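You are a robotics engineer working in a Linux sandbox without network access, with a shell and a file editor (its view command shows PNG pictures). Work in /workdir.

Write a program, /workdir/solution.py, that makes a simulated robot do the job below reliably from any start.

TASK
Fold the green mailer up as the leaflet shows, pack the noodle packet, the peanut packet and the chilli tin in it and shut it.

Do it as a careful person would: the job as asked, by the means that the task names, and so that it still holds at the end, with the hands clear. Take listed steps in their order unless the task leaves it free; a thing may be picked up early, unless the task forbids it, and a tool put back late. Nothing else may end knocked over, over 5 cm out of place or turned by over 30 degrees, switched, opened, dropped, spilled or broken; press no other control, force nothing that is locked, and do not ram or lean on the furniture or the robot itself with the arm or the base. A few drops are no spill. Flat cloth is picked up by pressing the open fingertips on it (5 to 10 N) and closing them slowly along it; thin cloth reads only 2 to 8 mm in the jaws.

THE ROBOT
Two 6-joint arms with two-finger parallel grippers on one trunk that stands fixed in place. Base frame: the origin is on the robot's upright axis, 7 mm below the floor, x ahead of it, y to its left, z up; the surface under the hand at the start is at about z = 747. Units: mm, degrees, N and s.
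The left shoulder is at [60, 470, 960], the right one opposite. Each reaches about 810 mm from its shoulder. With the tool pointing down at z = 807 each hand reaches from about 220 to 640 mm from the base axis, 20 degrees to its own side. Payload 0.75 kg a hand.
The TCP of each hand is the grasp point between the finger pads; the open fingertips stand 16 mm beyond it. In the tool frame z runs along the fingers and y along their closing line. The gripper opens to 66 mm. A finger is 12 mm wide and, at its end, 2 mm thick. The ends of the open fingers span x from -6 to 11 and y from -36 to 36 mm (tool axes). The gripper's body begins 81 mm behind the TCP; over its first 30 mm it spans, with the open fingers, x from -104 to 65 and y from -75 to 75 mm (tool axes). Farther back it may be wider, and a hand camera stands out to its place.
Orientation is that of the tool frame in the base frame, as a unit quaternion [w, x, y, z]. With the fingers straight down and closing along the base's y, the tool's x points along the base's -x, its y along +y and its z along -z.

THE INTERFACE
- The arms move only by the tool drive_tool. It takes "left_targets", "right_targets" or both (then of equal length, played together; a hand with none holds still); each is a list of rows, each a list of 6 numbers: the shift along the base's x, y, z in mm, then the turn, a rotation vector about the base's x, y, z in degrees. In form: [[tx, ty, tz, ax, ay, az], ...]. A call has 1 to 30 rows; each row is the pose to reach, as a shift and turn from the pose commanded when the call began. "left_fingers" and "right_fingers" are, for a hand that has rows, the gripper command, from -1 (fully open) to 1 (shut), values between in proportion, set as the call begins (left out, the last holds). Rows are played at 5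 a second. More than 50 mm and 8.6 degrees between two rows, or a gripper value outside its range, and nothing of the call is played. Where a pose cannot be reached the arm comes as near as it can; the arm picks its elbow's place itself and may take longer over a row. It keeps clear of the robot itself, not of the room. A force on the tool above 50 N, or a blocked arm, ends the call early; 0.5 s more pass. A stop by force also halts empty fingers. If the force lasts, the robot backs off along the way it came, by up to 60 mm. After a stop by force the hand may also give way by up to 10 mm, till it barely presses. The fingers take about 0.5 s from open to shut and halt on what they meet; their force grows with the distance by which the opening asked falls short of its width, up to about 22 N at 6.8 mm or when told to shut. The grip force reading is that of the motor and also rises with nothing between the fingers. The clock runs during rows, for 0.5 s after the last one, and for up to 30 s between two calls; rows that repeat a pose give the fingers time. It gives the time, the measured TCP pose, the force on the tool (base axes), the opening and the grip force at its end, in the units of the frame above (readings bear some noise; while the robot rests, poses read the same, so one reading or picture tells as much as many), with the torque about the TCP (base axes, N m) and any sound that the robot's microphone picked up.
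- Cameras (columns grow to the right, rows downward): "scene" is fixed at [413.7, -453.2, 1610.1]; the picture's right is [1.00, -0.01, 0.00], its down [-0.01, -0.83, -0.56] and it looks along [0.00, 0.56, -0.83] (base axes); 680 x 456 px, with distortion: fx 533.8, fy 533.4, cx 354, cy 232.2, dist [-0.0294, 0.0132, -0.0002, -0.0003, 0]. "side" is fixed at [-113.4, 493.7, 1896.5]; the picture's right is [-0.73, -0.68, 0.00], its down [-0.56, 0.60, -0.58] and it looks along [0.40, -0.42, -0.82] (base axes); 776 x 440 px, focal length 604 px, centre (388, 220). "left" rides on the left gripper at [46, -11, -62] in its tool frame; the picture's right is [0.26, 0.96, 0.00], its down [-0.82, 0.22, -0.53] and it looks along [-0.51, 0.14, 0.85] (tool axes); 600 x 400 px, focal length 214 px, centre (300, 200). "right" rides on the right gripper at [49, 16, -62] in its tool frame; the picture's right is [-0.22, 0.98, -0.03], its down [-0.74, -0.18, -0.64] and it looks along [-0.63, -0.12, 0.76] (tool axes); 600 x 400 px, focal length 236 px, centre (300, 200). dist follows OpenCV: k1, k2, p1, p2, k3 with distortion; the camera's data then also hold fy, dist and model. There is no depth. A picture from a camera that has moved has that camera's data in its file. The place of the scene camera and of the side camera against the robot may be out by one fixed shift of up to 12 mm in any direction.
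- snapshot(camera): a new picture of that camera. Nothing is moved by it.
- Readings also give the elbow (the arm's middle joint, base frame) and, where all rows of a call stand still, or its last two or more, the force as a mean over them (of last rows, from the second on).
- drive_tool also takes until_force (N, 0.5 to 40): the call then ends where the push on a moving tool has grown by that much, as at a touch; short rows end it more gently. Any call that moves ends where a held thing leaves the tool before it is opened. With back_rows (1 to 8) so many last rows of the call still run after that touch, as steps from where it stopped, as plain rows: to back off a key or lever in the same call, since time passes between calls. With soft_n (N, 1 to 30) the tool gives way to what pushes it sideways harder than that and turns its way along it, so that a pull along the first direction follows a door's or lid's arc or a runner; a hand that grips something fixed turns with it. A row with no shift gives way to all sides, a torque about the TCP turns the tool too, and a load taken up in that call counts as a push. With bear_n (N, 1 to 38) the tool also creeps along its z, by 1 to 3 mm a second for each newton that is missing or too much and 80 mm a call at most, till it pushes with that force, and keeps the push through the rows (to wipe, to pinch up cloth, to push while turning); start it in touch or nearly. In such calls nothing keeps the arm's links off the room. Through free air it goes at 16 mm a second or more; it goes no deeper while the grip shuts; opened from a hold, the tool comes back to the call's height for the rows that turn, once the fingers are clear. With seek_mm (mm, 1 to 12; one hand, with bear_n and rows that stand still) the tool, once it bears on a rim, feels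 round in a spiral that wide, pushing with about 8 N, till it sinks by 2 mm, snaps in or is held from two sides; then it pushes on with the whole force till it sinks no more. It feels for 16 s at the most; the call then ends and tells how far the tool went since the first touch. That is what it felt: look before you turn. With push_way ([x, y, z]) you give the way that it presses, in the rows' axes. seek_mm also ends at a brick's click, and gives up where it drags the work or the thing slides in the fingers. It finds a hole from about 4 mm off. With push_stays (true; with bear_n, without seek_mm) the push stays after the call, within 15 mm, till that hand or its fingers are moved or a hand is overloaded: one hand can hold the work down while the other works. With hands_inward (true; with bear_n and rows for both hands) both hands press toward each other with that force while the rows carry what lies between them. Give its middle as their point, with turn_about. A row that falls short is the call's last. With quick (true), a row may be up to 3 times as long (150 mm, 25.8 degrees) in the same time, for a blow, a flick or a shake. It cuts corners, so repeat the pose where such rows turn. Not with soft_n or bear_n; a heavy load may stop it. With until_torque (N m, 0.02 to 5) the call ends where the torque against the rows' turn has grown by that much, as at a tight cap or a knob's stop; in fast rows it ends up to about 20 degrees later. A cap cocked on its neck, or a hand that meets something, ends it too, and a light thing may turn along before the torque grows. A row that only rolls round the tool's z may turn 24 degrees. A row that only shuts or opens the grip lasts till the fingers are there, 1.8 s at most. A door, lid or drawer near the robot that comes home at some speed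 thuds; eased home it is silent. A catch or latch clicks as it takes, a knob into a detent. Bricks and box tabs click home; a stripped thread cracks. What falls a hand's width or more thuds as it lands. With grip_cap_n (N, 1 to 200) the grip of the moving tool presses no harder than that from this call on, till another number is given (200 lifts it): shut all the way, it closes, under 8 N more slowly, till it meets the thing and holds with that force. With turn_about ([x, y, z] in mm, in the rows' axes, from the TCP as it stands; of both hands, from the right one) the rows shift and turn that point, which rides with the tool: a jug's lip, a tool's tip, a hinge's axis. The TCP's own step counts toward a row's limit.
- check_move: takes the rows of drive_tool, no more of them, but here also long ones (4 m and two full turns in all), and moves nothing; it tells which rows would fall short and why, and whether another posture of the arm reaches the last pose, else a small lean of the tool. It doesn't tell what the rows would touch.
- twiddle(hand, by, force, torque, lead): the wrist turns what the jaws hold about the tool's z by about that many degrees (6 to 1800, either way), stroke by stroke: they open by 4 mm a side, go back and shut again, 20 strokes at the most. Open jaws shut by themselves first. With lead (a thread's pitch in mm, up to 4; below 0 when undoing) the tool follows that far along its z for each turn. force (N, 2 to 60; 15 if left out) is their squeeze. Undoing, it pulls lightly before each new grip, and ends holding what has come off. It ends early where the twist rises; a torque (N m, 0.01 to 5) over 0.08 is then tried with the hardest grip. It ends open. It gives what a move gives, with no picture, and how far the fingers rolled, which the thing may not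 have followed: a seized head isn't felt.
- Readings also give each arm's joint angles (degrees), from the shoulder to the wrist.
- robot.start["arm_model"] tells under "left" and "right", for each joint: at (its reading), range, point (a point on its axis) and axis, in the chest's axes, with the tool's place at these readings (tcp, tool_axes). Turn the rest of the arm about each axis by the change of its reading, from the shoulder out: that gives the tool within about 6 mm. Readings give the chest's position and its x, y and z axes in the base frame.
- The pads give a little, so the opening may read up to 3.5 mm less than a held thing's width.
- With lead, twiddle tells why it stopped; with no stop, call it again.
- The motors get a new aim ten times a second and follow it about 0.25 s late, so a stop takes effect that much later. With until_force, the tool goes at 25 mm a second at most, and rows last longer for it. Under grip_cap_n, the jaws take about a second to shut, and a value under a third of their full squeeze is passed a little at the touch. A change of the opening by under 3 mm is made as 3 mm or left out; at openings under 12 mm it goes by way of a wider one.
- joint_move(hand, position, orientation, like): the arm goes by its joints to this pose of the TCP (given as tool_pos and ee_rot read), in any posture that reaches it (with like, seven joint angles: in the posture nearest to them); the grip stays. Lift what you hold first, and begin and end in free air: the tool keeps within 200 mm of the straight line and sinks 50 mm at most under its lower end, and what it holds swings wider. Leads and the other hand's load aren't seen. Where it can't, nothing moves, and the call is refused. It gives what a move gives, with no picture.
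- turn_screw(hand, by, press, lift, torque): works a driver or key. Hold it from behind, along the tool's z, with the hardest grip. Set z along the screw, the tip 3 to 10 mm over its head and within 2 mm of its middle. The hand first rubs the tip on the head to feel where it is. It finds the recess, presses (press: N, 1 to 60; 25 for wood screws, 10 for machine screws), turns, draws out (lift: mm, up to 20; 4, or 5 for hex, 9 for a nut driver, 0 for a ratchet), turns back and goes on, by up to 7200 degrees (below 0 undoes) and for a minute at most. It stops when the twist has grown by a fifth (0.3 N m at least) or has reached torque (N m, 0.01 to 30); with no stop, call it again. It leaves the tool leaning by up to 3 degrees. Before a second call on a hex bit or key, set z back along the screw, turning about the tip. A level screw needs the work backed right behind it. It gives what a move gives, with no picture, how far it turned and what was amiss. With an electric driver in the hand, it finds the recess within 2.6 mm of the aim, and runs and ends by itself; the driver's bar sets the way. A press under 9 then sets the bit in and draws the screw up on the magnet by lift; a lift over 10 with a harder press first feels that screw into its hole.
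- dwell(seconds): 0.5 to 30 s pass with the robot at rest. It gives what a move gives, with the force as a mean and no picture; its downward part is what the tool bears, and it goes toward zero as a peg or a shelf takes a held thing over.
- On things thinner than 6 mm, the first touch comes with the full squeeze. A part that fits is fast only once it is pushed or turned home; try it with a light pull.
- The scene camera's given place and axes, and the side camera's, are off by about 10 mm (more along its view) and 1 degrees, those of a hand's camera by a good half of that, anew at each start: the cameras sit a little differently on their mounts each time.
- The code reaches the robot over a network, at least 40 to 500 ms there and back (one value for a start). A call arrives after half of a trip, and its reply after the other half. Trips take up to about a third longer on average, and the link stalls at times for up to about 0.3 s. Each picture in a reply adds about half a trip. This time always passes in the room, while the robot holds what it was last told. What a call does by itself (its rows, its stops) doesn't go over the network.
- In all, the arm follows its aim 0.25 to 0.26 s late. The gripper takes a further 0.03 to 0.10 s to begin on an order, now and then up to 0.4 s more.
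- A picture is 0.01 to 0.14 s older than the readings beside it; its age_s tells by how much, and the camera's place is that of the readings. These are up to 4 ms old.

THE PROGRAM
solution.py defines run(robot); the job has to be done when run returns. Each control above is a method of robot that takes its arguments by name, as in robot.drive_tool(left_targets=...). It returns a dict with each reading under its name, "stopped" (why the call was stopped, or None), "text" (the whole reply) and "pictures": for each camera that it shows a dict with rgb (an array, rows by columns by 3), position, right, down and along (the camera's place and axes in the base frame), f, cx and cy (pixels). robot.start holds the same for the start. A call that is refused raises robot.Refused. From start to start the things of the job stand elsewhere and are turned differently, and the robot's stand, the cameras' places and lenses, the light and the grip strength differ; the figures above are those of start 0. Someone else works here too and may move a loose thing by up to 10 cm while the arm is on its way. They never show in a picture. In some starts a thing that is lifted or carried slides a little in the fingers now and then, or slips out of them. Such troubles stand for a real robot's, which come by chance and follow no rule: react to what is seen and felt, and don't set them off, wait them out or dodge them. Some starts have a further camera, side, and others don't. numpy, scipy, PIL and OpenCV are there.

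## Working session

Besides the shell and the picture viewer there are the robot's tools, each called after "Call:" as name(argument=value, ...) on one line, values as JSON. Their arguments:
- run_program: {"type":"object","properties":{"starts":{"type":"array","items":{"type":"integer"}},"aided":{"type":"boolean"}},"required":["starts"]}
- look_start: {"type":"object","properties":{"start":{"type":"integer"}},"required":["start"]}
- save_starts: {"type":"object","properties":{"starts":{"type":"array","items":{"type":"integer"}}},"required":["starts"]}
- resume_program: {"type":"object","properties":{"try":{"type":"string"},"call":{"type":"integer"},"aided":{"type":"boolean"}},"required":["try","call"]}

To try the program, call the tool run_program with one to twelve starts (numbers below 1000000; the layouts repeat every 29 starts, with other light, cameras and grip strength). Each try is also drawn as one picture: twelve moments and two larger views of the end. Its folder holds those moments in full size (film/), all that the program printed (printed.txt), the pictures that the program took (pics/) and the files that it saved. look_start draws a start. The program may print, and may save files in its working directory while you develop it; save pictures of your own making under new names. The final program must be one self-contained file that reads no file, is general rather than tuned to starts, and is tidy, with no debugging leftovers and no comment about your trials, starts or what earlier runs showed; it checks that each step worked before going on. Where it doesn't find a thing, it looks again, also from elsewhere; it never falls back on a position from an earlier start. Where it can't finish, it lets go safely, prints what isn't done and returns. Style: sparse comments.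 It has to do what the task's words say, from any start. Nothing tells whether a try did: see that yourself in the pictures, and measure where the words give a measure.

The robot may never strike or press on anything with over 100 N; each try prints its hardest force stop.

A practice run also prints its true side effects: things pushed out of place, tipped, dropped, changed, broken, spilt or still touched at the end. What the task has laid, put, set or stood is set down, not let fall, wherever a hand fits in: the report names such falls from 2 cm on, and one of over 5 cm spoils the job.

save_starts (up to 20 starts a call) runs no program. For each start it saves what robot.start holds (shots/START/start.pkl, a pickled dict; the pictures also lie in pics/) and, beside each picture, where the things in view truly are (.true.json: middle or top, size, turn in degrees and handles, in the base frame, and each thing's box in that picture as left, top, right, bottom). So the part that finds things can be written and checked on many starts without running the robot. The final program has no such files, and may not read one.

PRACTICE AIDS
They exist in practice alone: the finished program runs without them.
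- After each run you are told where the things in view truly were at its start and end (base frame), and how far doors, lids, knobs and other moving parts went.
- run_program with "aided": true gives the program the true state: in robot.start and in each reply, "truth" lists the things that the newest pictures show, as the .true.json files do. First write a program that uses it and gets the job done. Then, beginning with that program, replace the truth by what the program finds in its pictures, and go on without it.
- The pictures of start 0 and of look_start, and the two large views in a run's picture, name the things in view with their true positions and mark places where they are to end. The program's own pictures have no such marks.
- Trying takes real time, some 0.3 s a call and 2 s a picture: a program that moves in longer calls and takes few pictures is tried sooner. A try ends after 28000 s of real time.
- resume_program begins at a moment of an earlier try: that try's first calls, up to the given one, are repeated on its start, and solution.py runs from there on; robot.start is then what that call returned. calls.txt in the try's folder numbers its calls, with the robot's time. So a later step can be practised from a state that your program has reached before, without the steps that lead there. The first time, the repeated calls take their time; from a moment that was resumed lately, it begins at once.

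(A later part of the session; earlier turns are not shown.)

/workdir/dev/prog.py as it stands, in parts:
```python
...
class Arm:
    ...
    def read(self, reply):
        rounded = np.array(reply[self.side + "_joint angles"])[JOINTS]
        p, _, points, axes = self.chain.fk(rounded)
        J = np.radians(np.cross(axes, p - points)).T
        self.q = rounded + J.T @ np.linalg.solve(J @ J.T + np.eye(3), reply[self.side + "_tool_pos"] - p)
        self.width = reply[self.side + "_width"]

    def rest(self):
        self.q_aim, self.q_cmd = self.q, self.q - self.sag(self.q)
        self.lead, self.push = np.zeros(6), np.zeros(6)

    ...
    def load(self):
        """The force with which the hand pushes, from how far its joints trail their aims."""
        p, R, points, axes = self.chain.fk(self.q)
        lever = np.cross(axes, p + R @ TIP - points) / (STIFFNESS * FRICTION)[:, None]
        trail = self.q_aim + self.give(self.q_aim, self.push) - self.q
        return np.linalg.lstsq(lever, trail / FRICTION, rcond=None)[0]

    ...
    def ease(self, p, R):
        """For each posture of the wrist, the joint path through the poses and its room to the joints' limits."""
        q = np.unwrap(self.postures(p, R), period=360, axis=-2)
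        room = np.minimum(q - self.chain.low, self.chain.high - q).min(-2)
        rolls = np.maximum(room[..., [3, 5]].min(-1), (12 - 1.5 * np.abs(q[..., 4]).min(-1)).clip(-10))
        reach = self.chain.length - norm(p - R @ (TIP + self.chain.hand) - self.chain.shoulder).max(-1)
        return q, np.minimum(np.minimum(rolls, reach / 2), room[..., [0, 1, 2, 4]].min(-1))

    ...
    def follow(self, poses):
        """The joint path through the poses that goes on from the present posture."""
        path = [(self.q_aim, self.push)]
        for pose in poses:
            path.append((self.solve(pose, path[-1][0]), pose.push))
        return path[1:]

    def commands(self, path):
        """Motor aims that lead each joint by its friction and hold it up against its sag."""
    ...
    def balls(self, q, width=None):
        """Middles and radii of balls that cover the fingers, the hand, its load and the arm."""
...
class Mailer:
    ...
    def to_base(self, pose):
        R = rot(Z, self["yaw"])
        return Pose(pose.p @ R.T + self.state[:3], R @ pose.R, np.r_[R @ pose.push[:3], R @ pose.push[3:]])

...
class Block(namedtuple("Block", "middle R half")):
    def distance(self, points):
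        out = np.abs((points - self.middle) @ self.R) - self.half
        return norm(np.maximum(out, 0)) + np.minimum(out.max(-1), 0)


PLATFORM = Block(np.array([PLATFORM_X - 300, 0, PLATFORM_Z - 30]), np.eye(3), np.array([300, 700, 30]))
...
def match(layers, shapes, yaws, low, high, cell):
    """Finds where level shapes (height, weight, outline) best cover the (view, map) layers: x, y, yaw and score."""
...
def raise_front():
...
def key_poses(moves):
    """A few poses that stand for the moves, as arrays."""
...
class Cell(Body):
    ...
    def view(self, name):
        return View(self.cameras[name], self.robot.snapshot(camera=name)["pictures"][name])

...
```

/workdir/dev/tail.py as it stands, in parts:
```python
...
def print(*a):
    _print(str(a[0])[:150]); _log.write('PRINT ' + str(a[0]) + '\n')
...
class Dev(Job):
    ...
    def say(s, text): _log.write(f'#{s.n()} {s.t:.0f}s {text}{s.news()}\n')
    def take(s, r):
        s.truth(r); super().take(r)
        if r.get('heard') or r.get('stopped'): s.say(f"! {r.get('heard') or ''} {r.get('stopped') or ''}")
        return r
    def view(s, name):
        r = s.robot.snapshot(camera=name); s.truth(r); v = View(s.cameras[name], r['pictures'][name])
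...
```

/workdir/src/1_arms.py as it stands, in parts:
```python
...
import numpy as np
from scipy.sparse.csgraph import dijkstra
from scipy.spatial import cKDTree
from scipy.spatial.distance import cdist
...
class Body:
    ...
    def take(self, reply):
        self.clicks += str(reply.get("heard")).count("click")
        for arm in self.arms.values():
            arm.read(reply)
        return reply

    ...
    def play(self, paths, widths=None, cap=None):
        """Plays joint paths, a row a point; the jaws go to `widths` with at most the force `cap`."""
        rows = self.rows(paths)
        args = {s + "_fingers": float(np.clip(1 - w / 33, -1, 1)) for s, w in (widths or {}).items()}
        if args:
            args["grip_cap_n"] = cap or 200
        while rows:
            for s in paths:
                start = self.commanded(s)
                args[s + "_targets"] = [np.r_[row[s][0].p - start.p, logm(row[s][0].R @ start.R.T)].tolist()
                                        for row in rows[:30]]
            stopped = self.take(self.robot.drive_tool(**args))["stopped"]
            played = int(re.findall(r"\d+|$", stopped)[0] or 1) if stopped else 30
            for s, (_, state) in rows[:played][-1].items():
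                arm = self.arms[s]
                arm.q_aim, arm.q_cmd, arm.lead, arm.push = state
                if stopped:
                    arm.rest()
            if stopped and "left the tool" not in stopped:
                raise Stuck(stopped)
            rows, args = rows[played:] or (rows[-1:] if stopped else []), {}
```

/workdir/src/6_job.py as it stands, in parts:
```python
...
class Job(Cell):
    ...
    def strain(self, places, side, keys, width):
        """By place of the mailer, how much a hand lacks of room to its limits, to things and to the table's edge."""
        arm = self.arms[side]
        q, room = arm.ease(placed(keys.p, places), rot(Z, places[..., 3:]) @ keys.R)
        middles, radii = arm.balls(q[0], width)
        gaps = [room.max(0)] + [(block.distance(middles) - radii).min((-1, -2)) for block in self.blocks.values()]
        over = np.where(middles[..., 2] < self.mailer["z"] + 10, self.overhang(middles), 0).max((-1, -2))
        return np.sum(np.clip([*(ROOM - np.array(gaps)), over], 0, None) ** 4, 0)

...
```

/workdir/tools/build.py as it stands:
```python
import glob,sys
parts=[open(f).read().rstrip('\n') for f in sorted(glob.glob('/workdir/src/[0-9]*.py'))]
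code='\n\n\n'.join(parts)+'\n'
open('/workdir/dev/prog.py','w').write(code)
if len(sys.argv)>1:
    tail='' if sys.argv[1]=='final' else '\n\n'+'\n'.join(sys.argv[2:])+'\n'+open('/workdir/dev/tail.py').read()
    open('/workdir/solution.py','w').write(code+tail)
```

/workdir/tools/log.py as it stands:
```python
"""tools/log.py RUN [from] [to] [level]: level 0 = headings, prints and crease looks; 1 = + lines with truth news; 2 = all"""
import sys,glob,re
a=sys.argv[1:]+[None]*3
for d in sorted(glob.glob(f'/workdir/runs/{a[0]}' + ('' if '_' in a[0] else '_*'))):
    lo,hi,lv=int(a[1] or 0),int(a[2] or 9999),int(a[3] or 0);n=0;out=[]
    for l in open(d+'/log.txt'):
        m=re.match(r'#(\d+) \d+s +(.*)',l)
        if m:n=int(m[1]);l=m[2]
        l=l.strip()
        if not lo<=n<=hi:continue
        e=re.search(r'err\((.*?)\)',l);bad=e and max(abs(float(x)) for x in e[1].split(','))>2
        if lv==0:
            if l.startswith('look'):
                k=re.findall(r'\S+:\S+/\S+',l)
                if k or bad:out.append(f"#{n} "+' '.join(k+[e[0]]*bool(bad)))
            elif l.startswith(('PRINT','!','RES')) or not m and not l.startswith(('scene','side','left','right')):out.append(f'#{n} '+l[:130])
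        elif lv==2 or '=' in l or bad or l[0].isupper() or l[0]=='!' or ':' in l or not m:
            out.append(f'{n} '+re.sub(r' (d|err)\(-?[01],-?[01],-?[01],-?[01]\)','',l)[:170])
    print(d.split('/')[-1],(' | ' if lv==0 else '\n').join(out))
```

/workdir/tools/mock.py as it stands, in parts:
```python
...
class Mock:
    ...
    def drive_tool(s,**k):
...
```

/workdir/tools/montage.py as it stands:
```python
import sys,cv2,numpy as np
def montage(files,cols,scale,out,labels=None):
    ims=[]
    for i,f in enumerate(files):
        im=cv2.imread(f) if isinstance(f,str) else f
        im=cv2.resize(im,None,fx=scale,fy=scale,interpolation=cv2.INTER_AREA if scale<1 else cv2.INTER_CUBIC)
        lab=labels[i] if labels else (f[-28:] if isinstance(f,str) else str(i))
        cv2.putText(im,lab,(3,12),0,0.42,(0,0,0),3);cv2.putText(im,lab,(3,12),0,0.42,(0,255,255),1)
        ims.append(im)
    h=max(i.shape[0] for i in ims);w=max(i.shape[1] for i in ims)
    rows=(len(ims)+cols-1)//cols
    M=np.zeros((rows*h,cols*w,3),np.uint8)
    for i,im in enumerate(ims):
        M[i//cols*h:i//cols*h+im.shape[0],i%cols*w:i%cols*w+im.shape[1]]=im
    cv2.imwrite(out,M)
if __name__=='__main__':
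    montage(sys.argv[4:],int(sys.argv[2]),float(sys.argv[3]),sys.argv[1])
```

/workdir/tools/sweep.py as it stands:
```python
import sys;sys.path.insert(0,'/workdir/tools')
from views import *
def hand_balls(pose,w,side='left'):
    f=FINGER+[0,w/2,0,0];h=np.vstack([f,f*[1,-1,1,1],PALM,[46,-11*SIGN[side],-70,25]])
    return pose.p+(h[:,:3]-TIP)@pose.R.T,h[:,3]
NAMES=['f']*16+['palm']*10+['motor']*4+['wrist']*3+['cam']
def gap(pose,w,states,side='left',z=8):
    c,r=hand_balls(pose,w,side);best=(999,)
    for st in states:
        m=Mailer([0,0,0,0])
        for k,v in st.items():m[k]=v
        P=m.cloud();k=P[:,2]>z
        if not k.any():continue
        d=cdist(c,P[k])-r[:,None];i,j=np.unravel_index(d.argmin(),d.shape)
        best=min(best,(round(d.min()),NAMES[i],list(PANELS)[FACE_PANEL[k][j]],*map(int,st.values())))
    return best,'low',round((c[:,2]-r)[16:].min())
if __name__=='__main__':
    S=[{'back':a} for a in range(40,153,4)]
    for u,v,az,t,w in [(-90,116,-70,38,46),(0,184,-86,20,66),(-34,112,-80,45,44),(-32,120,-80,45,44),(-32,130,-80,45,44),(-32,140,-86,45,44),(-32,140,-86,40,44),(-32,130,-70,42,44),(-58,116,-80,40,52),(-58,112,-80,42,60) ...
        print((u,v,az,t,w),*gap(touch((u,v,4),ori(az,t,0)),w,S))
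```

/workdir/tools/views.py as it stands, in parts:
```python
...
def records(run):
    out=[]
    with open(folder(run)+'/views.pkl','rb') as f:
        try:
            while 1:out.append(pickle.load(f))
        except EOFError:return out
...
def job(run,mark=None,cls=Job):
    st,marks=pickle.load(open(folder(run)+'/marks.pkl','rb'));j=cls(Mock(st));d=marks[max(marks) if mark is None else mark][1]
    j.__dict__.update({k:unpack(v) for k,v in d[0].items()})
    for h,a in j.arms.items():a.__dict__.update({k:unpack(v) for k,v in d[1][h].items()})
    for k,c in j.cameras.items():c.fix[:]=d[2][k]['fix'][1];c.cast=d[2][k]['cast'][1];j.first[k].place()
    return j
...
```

```bash
cd /workdir && sed -n '80,90p' runs/103_start12/calls.txt | cut -c1-250; python3 - <<'E'
import sys;sys.path.insert(0,'/workdir/tools')
from sweep import *
j=job('103',2);j.mailer.state[:4]=[359,-161,748,0]
rs=records('103');r=[r for r in rs if r['n']==129][0];v=view(j,r)
a,o=j.arms['right'],j.arms['left']
q,room=a.ease(*j.mailer.to_base(key_poses(raise_front()))[:2]);print(room,q[:,1]);q=q[room.argmax()]
m,rr=a.balls(q,66);om,orr=o.balls(o.q);N=NAMES+['fore']*6+['up']*3
for k in range(len(q)):
    d=cdist(m[k],om)-rr[:,None]-orr;i,jj=np.unravel_index(d.argmin(),d.shape);g=PLATFORM.distance(m[k])-rr
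    print(k,d.min().round(),N[i],N[jj],'plat',g.min().round(),N[g.argmin()],q[k].round())
E
python3 - <<'E'
import sys,glob,cv2;sys.path.insert(0,'/workdir/tools')
from montage import montage
f=sorted(glob.glob('/workdir/runs/103_start12/film/*'))
montage([cv2.imread(x) for x in f[8:12]],2,0.8,'/workdir/view/a.png',[x[-12:] for x in f[8:12]])
E
grep -E '^#(131|134|142|146)' runs/103_start12/log.txt | cut -c1-30
```

```text
80 112.2 s snapshot
81 113.9 s drive_tool
82 115.3 s drive_tool
83 115.4 s snapshot
84 115.5 s snapshot
85 115.7 s snapshot
86 118.8 s joint_move
87 121.1 s joint_move
88 121.9 s joint_move
89 123.7 s drive_tool
90 130.4 s drive_tool
[41.8 -2.7] [[ 63.6  26.9 110.9 -14.   40.6 -20.1]
 [ 63.6  26.9 110.9 166.  -38.3 159.9]]
0 57.0 palm wrist plat 23.0 f [ 64.  23. 110. -13.  44. -21.]
1 46.0 wrist palm plat 8.0 motor [ 64.  27. 111. -14.  41. -20.]
2 60.0 wrist palm plat 15.0 motor [ 66.  24. 113. -25.  40. -10.]
3 57.0 palm wrist plat 26.0 motor [ 66.  22. 112. -30.  41.  -6.]
4 43.0 palm wrist plat 40.0 motor [ 63.  24. 110. -28.  41. -11.]
5 38.0 wrist wrist plat 48.0 motor [ 62.  26. 109. -34.  40.  -8.]
6 28.0 wrist wrist plat 55.0 motor [ 61.  28. 108. -40.  38.  -2.]
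7 40.0 palm wrist plat 46.0 motor [ 62.  25. 109. -32.  40.  -9.]
8 45.0 palm wrist plat 36.0 motor [ 63.  24. 110. -27.  41. -11.]
9 56.0 palm wrist plat 62.0 f [ 64.  18. 109. -24.  49. -15.]
#131 187s   r(-91,29,5) e(0,-1
#134 197s   r(-84,27,8) e(5,-3
#142 206s   r(-90,30,9) e(1,0,
#146 219s   r(-65,27,58) e(13,
```

View /workdir/view/a.png

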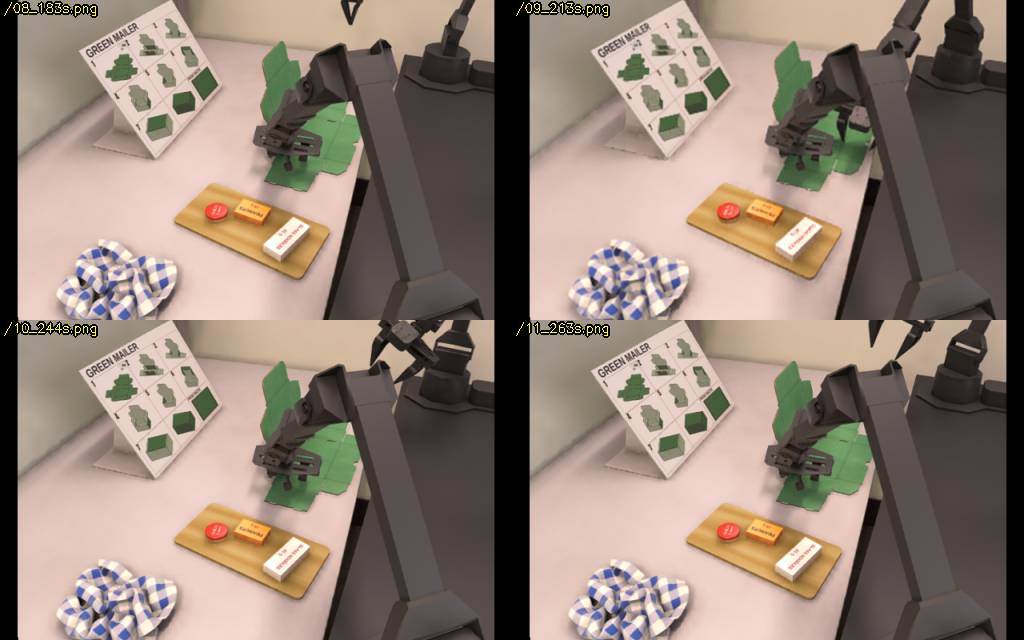

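```bash
cd /workdir && python3 - <<'E'
p='dev/tail.py';s=open(p).read()
s=s.replace('''        return r
    def view(s''','''        odd = [l for l in r['text'].split('\\n') if not re.match(r'(left_|right_|time_s|chest|truth|heard|$)', l)]
        if odd and not r.get('stopped'): s.say('? ' + ' / '.join(odd)[:400])
        return r
    def view(s''')
open(p,'w').write(s)
E
python3 tools/build.py dev "RESUME=('103',2)" "def TRY(j):
    j.let_go('left'); j.park('left'); a=j.arms['right']
    N=['f']*16+['palm']*10+['motor']*4+['wrist']*3+['cam']+['fore']*6+['up']*3
    for n,(p,R) in enumerate([((330,-330,765),ori(0,7,90)),((330,-330,765),ori(0,0,0)),((330,-330,765),ori(0,0,45)),((330,-400,775),ori(90,47,0)),((330,-400,775),ori(90,25,-90))]):
        p=np.array(p,float);q,room=a.ease(p[None],R[None]);j.travel('right',q[room.argmax(),0])
        r=j.robot.check_move(right_targets=[[-5*k,0,0,0,0,0] for k in range(1,31)])
        _log.write(f'CHECK {n} {[k for k in r]} '+r['text'][:700]+'\n')
        g=[PLATFORM.distance(a.balls(a.q_cmd-a.offset)[0]-5*k*X)-a.balls(a.q)[1] for k in range(1,31)]
        _log.write(' '.join(f'{k+1}:{x.min():.0f}{N[x.argmin()][0]}' for k,x in enumerate(g))+'\n')
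"
```

```text
(no output)
```

Call:
resume_program(try="103_start12", call=97)

```text
start 12: the program ran to its end; ended at 172 s after 23 calls; force stops 0; side effects: none; picture: runs/104_start12/film.png
truly, at the start (base frame, mm): green mailer middle [331.0, -129.0, 747.0], turned -90.0 degrees; noodle packet middle [297.0, 224.0, 764.0], turned 72.0 degrees; green mailer inside top [335.0, -129.0, 749.0], turned -90.0 degrees; peanut packet middle [385.0, 182.0, 763.0], turned -5.0 degrees; chilli tin middle [452.0, 210.0, 763.0], turned -78.0 degrees; green mailer front wall middle [243.0, -129.0, 747.0], turned to 0.0 degrees (shut 90.0, open 0.0); green mailer back wall middle [419.0, -128.0, 747.0], turned to -0.0 degrees (shut 90.0, open 0.0); small goods board middle [379.0, 206.0, 750.0], turned -99.0 degrees; green mailer left outer wall middle [330.0, -4.0, 747.0], turned to -0.0 degrees (shut 90.0, open 0.0); green mailer left front ear middle [244.0, -14.0, 747.0], turned to -0.0 degrees (shut 90.0, open 0.0); green mailer left back ear middle [417.0, -13.0, 747.0], turned to 0.0 degrees (shut 90.0, open 0.0); green mailer left wall top middle [330.0, 31.0, 747.0], turned to 0.0 degrees (shut 90.0, open 0.0); green mailer right outer wall middle [331.0, -254.0, 747.0], turned to -0.0 degrees (shut 90.0, open 0.0); green mailer right front ear middle [245.0, -244.0, 747.0], turned to -0.0 degrees (shut 90.0, open 0.0); green mailer right back ear middle [418.0, -243.0, 747.0], turned to 0.0 degrees (shut 90.0, open 0.0); green mailer left inner wall middle [330.0, 66.0, 747.0], turned to 0.0 degrees (shut 90.0, open 0.0)
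truly, at the end (base frame, mm): green mailer middle [333.0, -127.0, 747.0], turned -88.0 degrees; noodle packet middle [297.0, 224.0, 764.0], turned 72.0 degrees; green mailer inside top [337.0, -127.0, 749.0], turned -88.0 degrees; peanut packet middle [385.0, 182.0, 763.0], turned -5.0 degrees; chilli tin middle [452.0, 210.0, 763.0], turned -78.0 degrees; green mailer right inner wall middle [338.0, -321.0, 748.0], turned to -0.0 degrees (shut 90.0, open 0.0); green mailer right wall top middle [337.0, -287.0, 748.0], turned to -0.0 degrees (shut 90.0, open 0.0); green mailer right outer wall middle [336.0, -252.0, 748.0], turned to 0.0 degrees (shut 90.0, open 0.0); green mailer right back ear middle [404.0, -240.0, 776.0], turned to -13.5 degrees (shut 90.0, open 0.0); green mailer right front ear middle [249.0, -245.0, 748.0], turned to 0.0 degrees (shut 90.0, open 0.0); green mailer right lid wing middle [415.0, -230.0, 864.0], turned to 3.6 degrees (shut 90.0, open 0.0); green mailer back wall middle [396.0, -126.0, 779.0], turned to 78.2 degrees (shut 90.0, open 0.0); napkin middle [536.0, 434.0, 762.0], its own corners [[567.0, 478.0, 765.0], [632.0, 356.0, 755.0], [484.0, 375.0, 747.0], [439.0, 517.0, 747.0]], 25% lying open; green mailer front wall middle [245.0, -130.0, 748.0], turned to 0.0 degrees (shut 90.0, open 0.0); green mailer lid middle [414.0, -125.0, 863.0], turned to -0.3 degrees (shut 90.0, open 0.0); small goods board middle [379.0, 206.0, 750.0], turned -99.0 degrees
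truly, parts that move: green mailer front wall turns from 90 (shut) to 0 (open) degrees: 0 at the start, 0 to 0 on the way, 0 at the end; green mailer back wall turns from 90 (shut) to 0 (open) degrees: -0 at the start, -0 to 92.4 on the way, 78.2 at the end; green mailer left outer wall turns from 90 (shut) to 0 (open) degrees: -0 at the start, -0.1 to 0.1 on the way, -0 at the end; green mailer left front ear turns from 90 (shut) to 0 (open) degrees: -0 at the start, -0 to 1.1 on the way, 1.1 at the end; green mailer left back ear turns from 90 (shut) to 0 (open) degrees: 0 at the start, -32.6 to 0 on the way, -13.5 at the end; green mailer left wall top turns from 90 (shut) to 0 (open) degrees: 0 at the start, 0 to 0.9 on the way, 0.9 at the end; green mailer right outer wall turns from 90 (shut) to 0 (open) degrees: -0 at the start, -0 to -0 on the way, 0 at the end; green mailer right front ear turns from 90 (shut) to 0 (open) degrees: -0 at the start, -0 to -0 on the way, 0 at the end
marks 0:0 1:48 2:97 3:120 sim 172 real 30
```

```bash
cd /workdir && cut -c1-600 runs/104_start12/log.txt; grep -A4 CAL runs/096_start12/log.txt
```

```text
#97 139s STEP 2 raising the front wall
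#98 141s ? left joints allow a turn about the tool's z of: [50.0, -290.0]
#98 141s   l(-19,146,6) e(1,-1,1) L(1,-1,-4) w63
#99 142s ? left joints allow a turn about the tool's z of: [60.0, -280.0]
#99 142s   l(-19,145,30) e(-1,-1,-1) L(-5,10,-1) w63
#100 145s   go1 l(18,566,213) e(-1,0,1) L(0,0,-1) w63
#103 151s   go3 r(-13,-204,17) e(0,-1,-0) L(1,1,-0) w66
CHECK 0 ['stopped', 'text', 'right hand would fall short', 'pictures'] right hand would fall short: row 17, 18, 19, 20, 21, 22, 23, 24, 25, 26, 27, 28, 29, 30 (row 17: the arm would meet the robot's body; short by 6.0 mm and 0.0 degrees; no clear posture reaches the last pose from here)
1:50p 2:46p 3:41p 4:36p 5:31p 6:27p 7:22p 8:18p 9:14p 10:10p 11:7p 12:4p 13:2p 14:1p 15:0p 16:-2f 17:-7f 18:-12f 19:-14f 20:-19f 21:-24f 22:-29f 23:-33f 24:-33f 25:-34f 26:-34f 27:-34f 28:-34f 29:-34f 30:-34f
#106 154s   go2 r(-13,-205,17) e(-1,-2,-0) L(2,2,-2) w66
CHECK 1 ['stopped', 'text', 'right hand would fall short', 'pictures'] right hand would fall short: row 26, 27, 28, 29, 30 (row 26: the arm would meet the robot's body; short by 5.0 mm and 0.0 degrees; no clear posture reaches the last pose from here)
1:69f 2:64f 3:59f 4:54f 5:49f 6:45f 7:40f 8:35f 9:30f 10:25f 11:21f 12:16f 13:11f 14:7f 15:3f 16:-1f 17:-5f 18:-8f 19:-9f 20:-10f 21:-10f 22:-10f 23:-10f 24:-10f 25:-10f 26:-13f 27:-18f 28:-23f 29:-26f 30:-26f
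#109 156s   go2 r(-13,-204,17) e(-1,-1,-0) L(1,0,1) w66
CHECK 2 ['stopped', 'text', 'right hand would fall short', 'pictures'] right hand would fall short: row 19, 20, 21, 22, 23, 24, 25, 26, 27, 28, 29, 30 (row 19: the arm would meet the robot's body; short by 7.0 mm and 0.0 degrees; no clear posture reaches the last pose from here)
1:67m 2:62m 3:57m 4:53m 5:48m 6:44m 7:39m 8:35m 9:30m 10:26m 11:22m 12:19m 13:15f 14:11f 15:6f 16:2f 17:-2f 18:-5f 19:-8f 20:-12f 21:-17f 22:-22f 23:-27f 24:-28f 25:-30f 26:-35f 27:-38f 28:-38f 29:-38f 30:-38f
#114 164s   go4 r(-15,-273,28) e(0,0,0) L(2,1,-5) w66
CHECK 3 ['stopped', 'text', 'right hand would fall short', 'pictures'] right hand would fall short: row 16, 17, 18, 19, 20, 21, 22, 23, 24, 25, 26, 27, 28, 29, 30 (row 16: the arm would meet the robot's body; short by 8.0 mm and 0.0 degrees; no clear posture reaches the last pose from here)
1:59p 2:54p 3:49p 4:44p 5:39p 6:34p 7:30p 8:25p 9:20p 10:15m 11:10m 12:5m 13:-0m 14:-5m 15:-10m 16:-15m 17:-20m 18:-25m 19:-30m 20:-30m 21:-30m 22:-30m 23:-30f 24:-35f 25:-38f 26:-38f 27:-38f 28:-38f 29:-38f 30:-42f
#119 172s   go4 r(-16,-273,27) e(-1,0,-1) L(1,0,-0) w66
CHECK 4 ['stopped', 'text', 'right hand would fall short', 'pictures'] right hand would fall short: row 20, 21, 22, 23, 24, 25, 26, 27, 28, 29, 30 (row 20: the arm would meet the robot's body; short by 5.0 mm and 0.0 degrees; no clear posture reaches the last pose from here)
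1:63f 2:58f 3:54f 4:49f 5:44f 6:39f 7:35f 8:30f 9:25f 10:21f 11:16f 12:12f 13:8f 14:4f 15:1f 16:-2f 17:-4f 18:-5f 19:-5f 20:-5f 21:-5f 22:-5f 23:-5p 24:-10p 25:-14p 26:-16f 27:-21f 28:-25p 29:-30p 30:-35p
PRINT marks 0:0 1:48 2:97 3:120 sim 172 real 30
#48 62s CAL bias 4.1 1.5 0.7 0.3
   scene -4.9 7.0 -12.9 0.6 -0.5 0.1
   right -1.7 -0.5 0.4 4.2 -1.1 -0.5 1.8 -2.7 -5.8 0.1 -0.2 -0.2
   left -0.5 0.0 -0.1 0.9 -0.3 1.7 -3.2 6.4 1.8 0.3 -0.6 -0.4
   side -4.6 7.4 -26.9 -0.2 -0.1 -0.1
```

```bash
cd /workdir && sed -i 's/(left_|right_|time_s|chest|truth|heard|\$)/(left_|right_|time_s|chest|truth|heard|\\w+ joints allow|$)/' dev/tail.py && grep -n "odd =" dev/tail.py && python3 - <<'E'
import sys;sys.path.insert(0,'/workdir/tools')
from sweep import *
j=job('103',2);N=NAMES+['fore']*6+['up']*3
for place in ([359,-161,748,0],[371,-167,748,-8]):
    j.mailer.state[:4]=place
    a=j.arms['right']
    q,room=a.ease(*j.mailer.to_base(key_poses(raise_front()))[:2]);a.q=q[room.argmax(),0];a.rest()
    for mv in raise_front()[:3]:
        path=a.follow([j.mailer.to_base(p) for p in mv.poses]);o=[]
        for st in a.commands(path):
            m,r=a.balls(st[1]-a.offset,66);g=PLATFORM.distance(m)-r;o.append(f'{g.min():.0f}{N[g.argmin()][0]}')
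        print(*o)
E
```

```text
43:        odd = [l for l in r['text'].split('\n') if not re.match(r'(left_|right_|time_s|chest|truth|heard|\w+ joints allow|$)', l)]
24f 4p -2p -7p -9p -11p
-1p 4p 9p 9p -1p -2p -4p -7p -7p -7p -7p -7p 0p 6p 7p 8p 9p 9p 10p 11p 12p 12p
-6p -6p -6p -8p -9p -11p
40f 15m 11m 8m 7m 6m
16m 20m 24m 24m 16m 15m 12m 9m 9m 9m 9m 9m 17m 21m 22m 23m 24m 24m 25m 25m 25m 25m
9m 8m 8m 7m 7m 6m
```

```bash
cd /workdir && grep -rhoi ".\{60\}short by.\{80\}" runs/*/printed.txt runs/*/log.txt 2>/dev/null | grep -v "would fall" | head -5; python3 - <<'E'
import pickle,glob
n=0
for f in sorted(glob.glob('/workdir/runs/*/log.pkl')):
    try:st,L=pickle.load(open(f,'rb'))
    except Exception as e:continue
    for r in L:
        s=str(r)
        if 'short' in s and 'would fall' not in s:
            i=s.index('short');print(f[-22:],s[i-80:i+200]);n+=1;break
    if n>3:break
E
```

```text
row 1, 2 (row 1: joint 5 at its end (1 is at the shoulder); short by 80.0 mm and 0.0 degrees; no clear posture reaches the last pose from here)', 'r
row 1, 2 (row 1: joint 5 at its end (1 is at the shoulder); short by 80.0 mm and 0.0 degrees; no clear posture reaches the last pose from here)', 't
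```

```bash
cd /workdir && python3 tools/build.py dev "RESUME=('103',2)" "def TRY(j):
    j.let_go('left'); j.park('left'); a=j.arms['right']
    p,R=np.array((290,-400,785.)),ori(0,7,90);q,room=a.ease(p[None],R[None])
    for d in (30,40,45,50,60,80):
        j.travel('right',q[room.argmax(),0]);b=a.pose().p
        r=j.take(j.robot.drive_tool(right_targets=[[-d*k,0,0,0,0,0] for k in (.3,.6,1,1,1)]));m=a.pose().p
        _log.write(str([k for k in r if not k.startswith(('left_','right_'))])+'\n')
        r=j.take(j.robot.drive_tool(right_targets=[[d*k,0,0,0,0,0] for k in (.3,.6,1,1,1)]))
        _log.write(f'RES {d} {m-b} {a.pose().p-b}\n')
"
```

```text
(no output)
```

Call:
resume_program(try="103_start12", call=97)

```text
start 12: the program ran to its end; ended at 171 s after 22 calls; force stops 0; side effects: none; picture: runs/105_start12/film.png
truly, at the start (base frame, mm): green mailer middle [331.0, -129.0, 747.0], turned -90.0 degrees; noodle packet middle [297.0, 224.0, 764.0], turned 72.0 degrees; green mailer inside top [335.0, -129.0, 749.0], turned -90.0 degrees; peanut packet middle [385.0, 182.0, 763.0], turned -5.0 degrees; chilli tin middle [452.0, 210.0, 763.0], turned -78.0 degrees; green mailer front wall middle [243.0, -129.0, 747.0], turned to 0.0 degrees (shut 90.0, open 0.0); green mailer back wall middle [419.0, -128.0, 747.0], turned to -0.0 degrees (shut 90.0, open 0.0); small goods board middle [379.0, 206.0, 750.0], turned -99.0 degrees; green mailer left outer wall middle [330.0, -4.0, 747.0], turned to -0.0 degrees (shut 90.0, open 0.0); green mailer left front ear middle [244.0, -14.0, 747.0], turned to -0.0 degrees (shut 90.0, open 0.0); green mailer left back ear middle [417.0, -13.0, 747.0], turned to 0.0 degrees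 (shut 90.0, open 0.0); green mailer left wall top middle [330.0, 31.0, 747.0], turned to 0.0 degrees (shut 90.0, open 0.0); green mailer right outer wall middle [331.0, -254.0, 747.0], turned to -0.0 degrees (shut 90.0, open 0.0); green mailer right front ear middle [245.0, -244.0, 747.0], turned to -0.0 degrees (shut 90.0, open 0.0); green mailer right back ear middle [418.0, -243.0, 747.0], turned to 0.0 degrees (shut 90.0, open 0.0); green mailer left inner wall middle [330.0, 66.0, 747.0], turned to 0.0 degrees (shut 90.0, open 0.0)
truly, at the end (base frame, mm): green mailer middle [333.0, -127.0, 748.0], turned -88.0 degrees; noodle packet middle [297.0, 224.0, 764.0], turned 72.0 degrees; green mailer inside top [337.0, -127.0, 749.0], turned -88.0 degrees; peanut packet middle [385.0, 182.0, 763.0], turned -5.0 degrees; chilli tin middle [452.0, 210.0, 763.0], turned -78.0 degrees; green mailer right inner wall middle [338.0, -322.0, 748.0], turned to -0.0 degrees (shut 90.0, open 0.0); green mailer right wall top middle [337.0, -287.0, 748.0], turned to 0.0 degrees (shut 90.0, open 0.0); green mailer right outer wall middle [336.0, -252.0, 748.0], turned to 0.0 degrees (shut 90.0, open 0.0); green mailer right front ear middle [249.0, -245.0, 748.0], turned to 0.0 degrees (shut 90.0, open 0.0); green mailer right back ear middle [403.0, -240.0, 776.0], turned to -13.5 degrees (shut 90.0, open 0.0); green mailer right lid wing middle [411.0, -231.0, 864.0], turned to 3.7 degrees (shut 90.0, open 0.0); green mailer front wall middle [245.0, -130.0, 748.0], turned to 0.0 degrees (shut 90.0, open 0.0); green mailer back wall middle [395.0, -126.0, 779.0], turned to 80.4 degrees (shut 90.0, open 0.0); napkin middle [536.0, 434.0, 762.0], its own corners [[567.0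, 478.0, 765.0], [632.0, 356.0, 755.0], [484.0, 375.0, 747.0], [439.0, 517.0, 747.0]], 25% lying open; green mailer lid middle [409.0, -125.0, 864.0], turned to -0.3 degrees (shut 90.0, open 0.0); green mailer tuck flap middle [423.0, -125.0, 945.0], turned to 0.1 degrees (shut 90.0, open 0.0)
truly, parts that move: green mailer front wall turns from 90 (shut) to 0 (open) degrees: 0 at the start, 0 to 0 on the way, 0 at the end; green mailer back wall turns from 90 (shut) to 0 (open) degrees: -0 at the start, -0 to 80.4 on the way, 80.4 at the end; green mailer left outer wall turns from 90 (shut) to 0 (open) degrees: -0 at the start, -0.1 to -0 on the way, -0 at the end; green mailer left front ear turns from 90 (shut) to 0 (open) degrees: -0 at the start, -0 to 1.1 on the way, 1.1 at the end; green mailer left back ear turns from 90 (shut) to 0 (open) degrees: 0 at the start, -13.5 to 0 on the way, -13.5 at the end; green mailer left wall top turns from 90 (shut) to 0 (open) degrees: 0 at the start, 0 to 0.9 on the way, 0.9 at the end; green mailer right outer wall turns from 90 (shut) to 0 (open) degrees: -0 at the start, -0 to -0 on the way, 0 at the end; green mailer right front ear turns from 90 (shut) to 0 (open) degrees: -0 at the start, -0 to -0 on the way, 0 at the end
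marks 0:0 1:48 2:97 3:119 sim 171 real 24
```

```bash
cd /workdir && cut -c1-400 runs/105_start12/log.txt | grep -v " go"
```

```text
#97 139s STEP 2 raising the front wall
#98 141s   l(-19,146,5) e(0,-1,0) L(1,-1,-3) w63
#99 142s   l(-20,146,30) e(-1,0,-0) L(-4,8,-2) w63
['stopped', 'text', 'time_s', "right joints allow a turn about the tool's z of", 'chest position', 'chest axes', 'pictures']
RES 30 [-33.  -1.  -3.] [-9. -0. -3.]
['stopped', 'text', 'time_s', "right joints allow a turn about the tool's z of", 'chest position', 'chest axes', 'pictures']
RES 40 [-32.   0.   3.] [4. 1. 4.]
['stopped', 'text', 'time_s', "right joints allow a turn about the tool's z of", 'chest position', 'chest axes', 'pictures']
RES 45 [-41.  -1.  -0.] [-2. -1. -0.]
['stopped', 'text', 'time_s', "right joints allow a turn about the tool's z of", 'chest position', 'chest axes', 'pictures']
RES 50 [-43.   0.   3.] [2. 0. 3.]
#115 166s ? right hand out of reach, approached as far as the arm can: row 3 (row 3: the arm would meet the robot's body; short by 12.0 mm and 0.0 degrees)
['stopped', 'text', 'time_s', 'right hand out of reach, approached as far as the arm can', "right joints allow a turn about the tool's z of", 'chest position', 'chest axes', 'pictures']
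RES 60 [-44.   2.  -0.] [10.  2.  1.]
#118 169s ? right hand out of reach, approached as far as the arm can: row 2 (row 2: the arm would meet the robot's body; short by 3.0 mm and 0.0 degrees)
['stopped', 'text', 'time_s', 'right hand out of reach, approached as far as the arm can', "right joints allow a turn about the tool's z of", 'chest position', 'chest axes', 'pictures']
RES 80 [-45.   2.   2.] [29.  1.  1.]
PRINT marks 0:0 1:48 2:97 3:119 sim 171 real 24
```

```bash
cd /workdir && python3 - <<'E'
p='src/1_arms.py';s=open(p).read()
s=s.replace('''            stopped = self.take(self.robot.drive_tool(**args))["stopped"]
''','''            reply = self.take(self.robot.drive_tool(**args))
            stopped = reply["stopped"] or "".join(reply[key] for key in reply if "out of reach" in key)
''')
s=s.replace("from scipy.sparse.csgraph import dijkstra\n","")
open(p,'w').write(s)
p='src/6_job.py';s=open(p).read()
s=s.replace('''        gaps = [room.max(0)] + [(block.distance(middles) - radii).min((-1, -2)) for block in self.blocks.values()]
''','''        distances = [block.distance(middles) for block in self.blocks.values()]
        distances.append(PLATFORM.distance(arm.balls(q[0] - arm.offset, width)[0]))  # as the robot itself reckons
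        gaps = [room.max(0)] + [(distance - radii).min((-1, -2)) for distance in distances]
''')
open(p,'w').write(s)
E
python3 tools/build.py dev "RESUME=('103',2)"
```

```text
(no output)
```

Call:
resume_program(try="103_start12", call=97, aided=true)

```text
start 12: the program ran to its end; ended at 429 s after 188 calls; force stops 0; side effects: kit box left side is still touched; kit box left inner is still touched; picture: runs/106_start12/film.png
truly, at the start (base frame, mm): green mailer middle [331.0, -129.0, 747.0], turned -90.0 degrees; noodle packet middle [297.0, 224.0, 764.0], turned 72.0 degrees; green mailer inside top [335.0, -129.0, 749.0], turned -90.0 degrees; peanut packet middle [385.0, 182.0, 763.0], turned -5.0 degrees; chilli tin middle [452.0, 210.0, 763.0], turned -78.0 degrees; green mailer front wall middle [243.0, -129.0, 747.0], turned to 0.0 degrees (shut 90.0, open 0.0); green mailer back wall middle [419.0, -128.0, 747.0], turned to -0.0 degrees (shut 90.0, open 0.0); small goods board middle [379.0, 206.0, 750.0], turned -99.0 degrees; green mailer left outer wall middle [330.0, -4.0, 747.0], turned to -0.0 degrees (shut 90.0, open 0.0); green mailer left front ear middle [244.0, -14.0, 747.0], turned to -0.0 degrees (shut 90.0, open 0.0); green mailer left back ear middle [417.0, -13.0, 747.0], turned to 0.0 degrees (shut 90.0, open 0.0); green mailer left wall top middle [330.0, 31.0, 747.0], turned to 0.0 degrees (shut 90.0, open 0.0); green mailer right outer wall middle [331.0, -254.0, 747.0], turned to -0.0 degrees (shut 90.0, open 0.0); green mailer right front ear middle [245.0, -244.0, 747.0], turned to -0.0 degrees (shut 90.0, open 0.0); green mailer right back ear middle [418.0, -243.0, 747.0], turned to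 0.0 degrees (shut 90.0, open 0.0); green mailer left inner wall middle [330.0, 66.0, 747.0], turned to 0.0 degrees (shut 90.0, open 0.0)
truly, at the end (base frame, mm): green mailer middle [413.0, -61.0, 748.0], turned -99.0 degrees; noodle packet middle [297.0, 224.0, 764.0], turned 72.0 degrees; green mailer inside top [417.0, -61.0, 749.0], turned -99.0 degrees; peanut packet middle [385.0, 182.0, 763.0], turned -5.0 degrees; chilli tin middle [452.0, 210.0, 763.0], turned -78.0 degrees; green mailer left outer wall middle [428.0, 31.0, 779.0], turned to 90.3 degrees (shut 90.0, open 0.0); green mailer left inner wall middle [427.0, 25.0, 783.0], turned to 117.6 degrees (shut 90.0, open 0.0); green mailer left front ear middle [392.0, 34.0, 781.0], turned to 89.9 degrees (shut 90.0, open 0.0); green mailer left back ear middle [462.0, 22.0, 780.0], turned to 89.8 degrees (shut 90.0, open 0.0); green mailer left wall top middle [428.0, 28.0, 812.0], turned to 62.2 degrees (shut 90.0, open 0.0); green mailer right back ear middle [433.0, -163.0, 780.0], turned to 72.6 degrees (shut 90.0, open 0.0); green mailer right front ear middle [359.0, -153.0, 781.0], turned to 65.6 degrees (shut 90.0, open 0.0); green mailer right outer wall middle [393.0, -184.0, 748.0], turned to 0.2 degrees (shut 90.0, open 0.0); green mailer right lid wing middle [464.0, -176.0, 865.0], turned to 3.8 degrees (shut 90.0, open 0.0); green mailer right wall top middle [387.0, -218.0, 748.0], turned to 0.1 degrees (shut 90.0, open 0.0); green mailer front wall middle [353.0, -51.0, 779.0], turned to 81.4 degrees (shut 90.0, open 0.0)
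truly, parts that move: green mailer front wall turns from 90 (shut) to 0 (open) degrees: 0 at the start, -0.2 to 141.7 on the way, 81.4 at the end; green mailer back wall turns from 90 (shut) to 0 (open) degrees: -0 at the start, -0 to 80.4 on the way, 67.9 at the end; green mailer left outer wall turns from 90 (shut) to 0 (open) degrees: -0 at the start, -0.1 to 96.7 on the way, 90.3 at the end; green mailer left front ear turns from 90 (shut) to 0 (open) degrees: -0 at the start, -25.7 to 130.3 on the way, 89.9 at the end; green mailer left back ear turns from 90 (shut) to 0 (open) degrees: 0 at the start, -15.2 to 136.3 on the way, 89.8 at the end; green mailer left wall top turns from 90 (shut) to 0 (open) degrees: 0 at the start, 0 to 67 on the way, 62.2 at the end; green mailer right outer wall turns from 90 (shut) to 0 (open) degrees: -0 at the start, -0 to 0.3 on the way, 0.2 at the end; green mailer right front ear turns from 90 (shut) to 0 (open) degrees: -0 at the start, -10.9 to 133.3 on the way, 65.6 at the end
STUCK step 5: the tabs of the left wall did not click
marks 0:0 1:48 2:97 3:150 4:209 5:222 sim 429 real 467
```

```bash
cd /workdir && python3 tools/log.py 106 0 999 0
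```

```text
106_start12 #150 front:77/78 | #159 Rbe:72/75 | #167 Rfe:72/74 | #198 Lbe:80/75 | #209 Lfe:71/72 | #222 Louter:46/45 | #278 !  stopped in row 3 (left hand): the held thing left the tool; the commanded pose is now the measured one Ltop=61 Rbe=82 Linner=89 | #285 PRINT STUCK step 5: the tabs of the left wall did not click | #285 PRINT marks 0:0 1:48 2:97 3:150 4:209 5:222 sim 429 real 467
```

```bash
cd /workdir && python3 tools/log.py 106 150 255 1 | grep -v look | cut -c1-130; python3 tools/log.py 106 256 290 2
```

```text
150 STEP 3 folding the ears in
150 CREASE right back ear
153 r(92,-136,11) e(9,-16,2) L(0,6,-4) w0 Rbe=-21
154 r(30,-66,17) e(-1,-1,-1) L(2,2,0) w0 Rbe=137
155 r(36,-165,30) e(-1,0,1) L(-1,-1,2) w0 Rbe=75
159 CREASE right front ear
161 r(-83,-121,9) e(-1,0,-0) L(0,0,5) w0 Rfe=7
162 r(-27,-66,17) e(2,-1,1) L(0,1,1) w0 front=74 Rfe=133
163 r(-36,-165,28) e(0,0,-0) L(-1,0,-2) w0 Rfe=74
167 CREASE left back ear
167 PLACE (374,-171,748,3)
172 l(11,229,68) e(0,1,-2) L(1,-2,-1) w0 M=371,-166,747,3,0
182 r(-8,-42,7) e(0,0,2) L(1,2,-2) w32 Rfe=71
191 l(31,63,21) e(-1,-1,2) L(1,-2,-3) w0 back=72 Lbe=136
192 l(39,164,30) e(1,-1,1) L(0,0,-1) w0 Lbe=75
198 CREASE left front ear
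201 l(-87,118,11) e(-5,-3,2) L(0,2,0) w0 front=78 Lfe=3 Rfe=68
202 l(-26,66,19) e(5,2,2) L(-1,-1,0) w0 front=74 Lfe=130 Rfe=62
203 l(-35,165,28) e(1,0,-1) L(-3,7,2) w0 Lfe=72
209 STEP 4 raising the left side
209 CREASE left outer
212 l(-2,197,7) e(-2,3,-4) L(3,-7,-1) w54 Louter=2
215 l(-6,178,65) e(-6,-6,2) L(-1,1,1) w34 Louter=25 Ltop=11 Linner=10
216 l(2,60,120) e(5,3,1) L(1,-3,-1) w46 front=69 back=70 Louter=92 Lfe=95 Lbe=95
217 l(-2,191,92) e(0,0,-1) L(-1,1,2) w46 Louter=45 Lfe=72 Lbe=75 Ltop=1 Linner=1
222 STEP 5 locking the left side
222 PLACE (452,-72,748,-21)
227 r(-85,-132,70) e(0,-1,0) L(-1,0,1) w0 M=389,-86,747,-14,0
232 r(-59,-203,70) e(0,-1,-0) L(-1,-1,3) w0 M=403,-57,747,-20,0
239 r(-31,-131,69) e(0,-1,-1) L(-2,-6,6) w0 M=417,-65,747,-11,0
106_start12 256 look (420,-64,748,-11)
257 go1 l(1,242,69) e(-1,0,0) L(4,-2,-4) w46 Louter=39
258 l(3,164,82) e(0,1,-2) L(1,-1,3) w30 Louter=58 Lfe=74
259 l(10,101,85) e(3,4,1) L(-1,-1,-1) w66 front=67 Louter=92 Lfe=94 Lbe=94 Ltop=8 Linner=7
260 l(12,71,59) e(5,2,7) L(-1,-1,-1) w66 Louter=97 Lfe=109 Lbe=110 Ltop=40 Linner=19
261 r(-7,-41,8) e(0,1,1) L(1,1,-2) w32
262 r(-7,-41,32) e(0,-1,-1) L(0,0,0) w32
264 go2 r(0,-129,85) e(-1,1,-0) L(1,1,-1) w32 Ltop=42
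266 look (421,-64,748,-11)
267 r(-2,-83,65) e(-2,-1,1) L(2,4,-9) w66
268 r(-5,-82,62) e(-5,0,0) L(3,5,-12) w53 Louter=95 Lfe=106 Ltop=46
269 r(-4,-80,60) e(-4,2,1) L(5,6,-17) w41 Lfe=103 Lbe=105 Ltop=49 Rfe=64 Rbe=80
270 r(-3,-79,58) e(-3,3,3) L(5,6,-18) w30
271 r(-2,-79,56) e(-2,3,5) L(4,6,-22) w20 Louter=92 Lfe=100 Ltop=51
272 r(-2,-79,54) e(-2,3,5) L(4,5,-19) w12 Lfe=96 Lbe=102
274 look (421,-64,748,-11)
275 l(12,71,50) e(6,0,8) L(-2,1,3) w63 Lbe=90 Ltop=62 Linner=27
276 l(14,72,46) e(7,0,9) L(-6,4,1) w54 Ltop=67 Linner=38
277 l(5,77,32) e(1,1,1) L(0,-1,-2) w41 Louter=88 Lfe=89 Linner=71
278 !  stopped in row 3 (left hand): the held thing left the tool; the commanded pose is now the measured one Ltop=61 Rbe=82 Linner=89
279 l(2,81,25) e(1,1,-2) L(-2,1,-1) w30 front=79 Rbe=75 Linner=94
280 l(1,83,23) e(0,-1,-1) L(-2,2,3) w23 Ltop=57 Linner=106
281 l(-4,91,23) e(-1,0,-4) L(-1,1,2) w8 M=414,-64,748,-10,0 Louter=90 Ltop=60 Rbe=73 Linner=120
282 l(-5,92,15) e(-2,1,-12) L(-6,5,-15) w8
283 l(-5,92,12) e(-2,1,-15) L(-7,6,-15) w8 front=81
284 l(-6,92,10) e(-3,1,-17) L(-9,7,-5) w8 Ltop=62
285 l(-9,94,6) e(-6,3,-21) L(-6,5,4) w8 M=413,-61,748,-9,0 Linner=118
285 PRINT STUCK step 5: the tabs of the left wall did not click
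285 PRINT marks 0:0 1:48 2:97 3:150 4:209 5:222 sim 429 real 467
```

```bash
cd /workdir && grep -l -i click runs/*/printed.txt | tr '\n' ' '; for f in $(grep -l -i click runs/0*/printed.txt | head -8); do echo "== $f"; grep -i -B3 -A1 click $f | cut -c1-190 | head -9; done
```

```text
runs/078_start0/printed.txt runs/079_start0/printed.txt runs/080_start0/printed.txt runs/099_start12/printed.txt runs/106_start12/printed.txt == runs/078_start0/printed.txt
down     #132 l[-9.5 96.3 25. ] e[ -9.5   5.3 -23. ] F[ 1 -1  4] L[-2  2 -4] w9 M[380 -89 751] -102/2 bearR=48 fearL=90 fearR=75 innerL=102 innerR=1 outerL=90 topL=78 topR=1 wingR=7
down     #133 l[-10.5  97.4  22.7] e[-10.5   6.4 -25.4] F[ 1 -1 11] L[  1  -1 -12] w9 M[380 -88 749] -102/0 bearR=46 fearL=90 fearR=75 innerL=102 innerR=1 outerL=90 topL=78 topR=1 wingR=7
down     #134 l[-10.5  97.4  22.5] e[-10.5   6.4 -25.5] F[-2  3 19] L[ -5   5 -13] w9 M[380 -88 749] -102/0 bearR=46 fearL=90 fearR=75 innerL=101 innerR=1 outerL=90 topL=79 topR=1 wingR=7
  ! {'heard': 'click, click'}
down     #135 l[-10.5  97.5  22.5] e[-10.5   6.5 -25.5] F[-5  6 26] L[ -5   5 -19] w9 M[380 -88 749] -102/0 bearR=46 fearL=90 fearR=75 innerL=101 innerR=1 outerL=90 topL=80 topR=1 wingR=7
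== runs/079_start0/printed.txt
shut     #127 l[ 1.5 91.5 27.7] e[1.4 1.  0.6] F[-7  8  2] L[-3  2  0] w8 M[383 -94 751] -102/1 back=91 bearR=56 fearL=90 fearR=73 innerL=111 outerL=90 outerR=1 topL=69 wingR=7
down     #128 l[-1.7 92.5 16. ] e[ -1.8   2.  -11.1] F[-1  5 34] L[ -6   5 -23] w9 M[381 -94 749] -102/0 back=91 bearR=56 fearL=90 fearR=73 innerL=107 outerL=90 topL=73 wingL=-1 wingR=7
  ! {'heard': 'click, click'}
W off    #131 M[381 -93 749] -102/0 back=90 bearR=55 fearL=90 fearR=71 innerL=99 outerL=90 topL=81 wingR=7
== runs/080_start0/printed.txt
150      #162 r[  1.8 -64.9  32.9] e[ 1.8 -0.3  2.8] F[7 0 0] L[-1  0 -5] w32 M[424 -81 749] -56/0 back=88 bearR=92 fearL=90 fearR=92 innerL=99 innerR=48 outerL=90 outerR=90 topL=81 topR=99 
163      #163 r[  2.4 -72.6  28.9] e[2.4 0.2 3.6] F[ 6 -1  0] L[ 0  0 -2] w23 M[424 -81 749] -56/0 back=88 bearR=92 fearL=90 fearR=92 innerL=99 innerR=60 outerL=90 outerR=90 topL=81 topR=99 
shut     #164 r[ -0.3 -90.9  30.5] e[ 2.7 -0.5  3.5] F[ 1  0 -2] L[-1  0 -3] w9 M[423 -82 749] -57/0 back=88 bearR=90 fearL=90 fearR=90 innerL=99 innerR=110 outerL=90 outerR=90 topL=81 topR=
  ! {'heard': 'click, click'}
down     #165 r[ -1.5 -91.   23.5] e[ 1.5 -0.5 -3.5] F[ 3  1 28] L[-12   0 -15] w9 M[423 -82 749] -57/0 back=88 bearR=90 fearL=90 fearR=90 innerL=99 innerR=99 outerL=90 outerR=90 topL=81 top
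== runs/099_start12/printed.txt
STUCK step 4: the tabs of the left wall did not click
marks 0:0 1:48 2:115 3:144 4:232 sim 483 real 473
```

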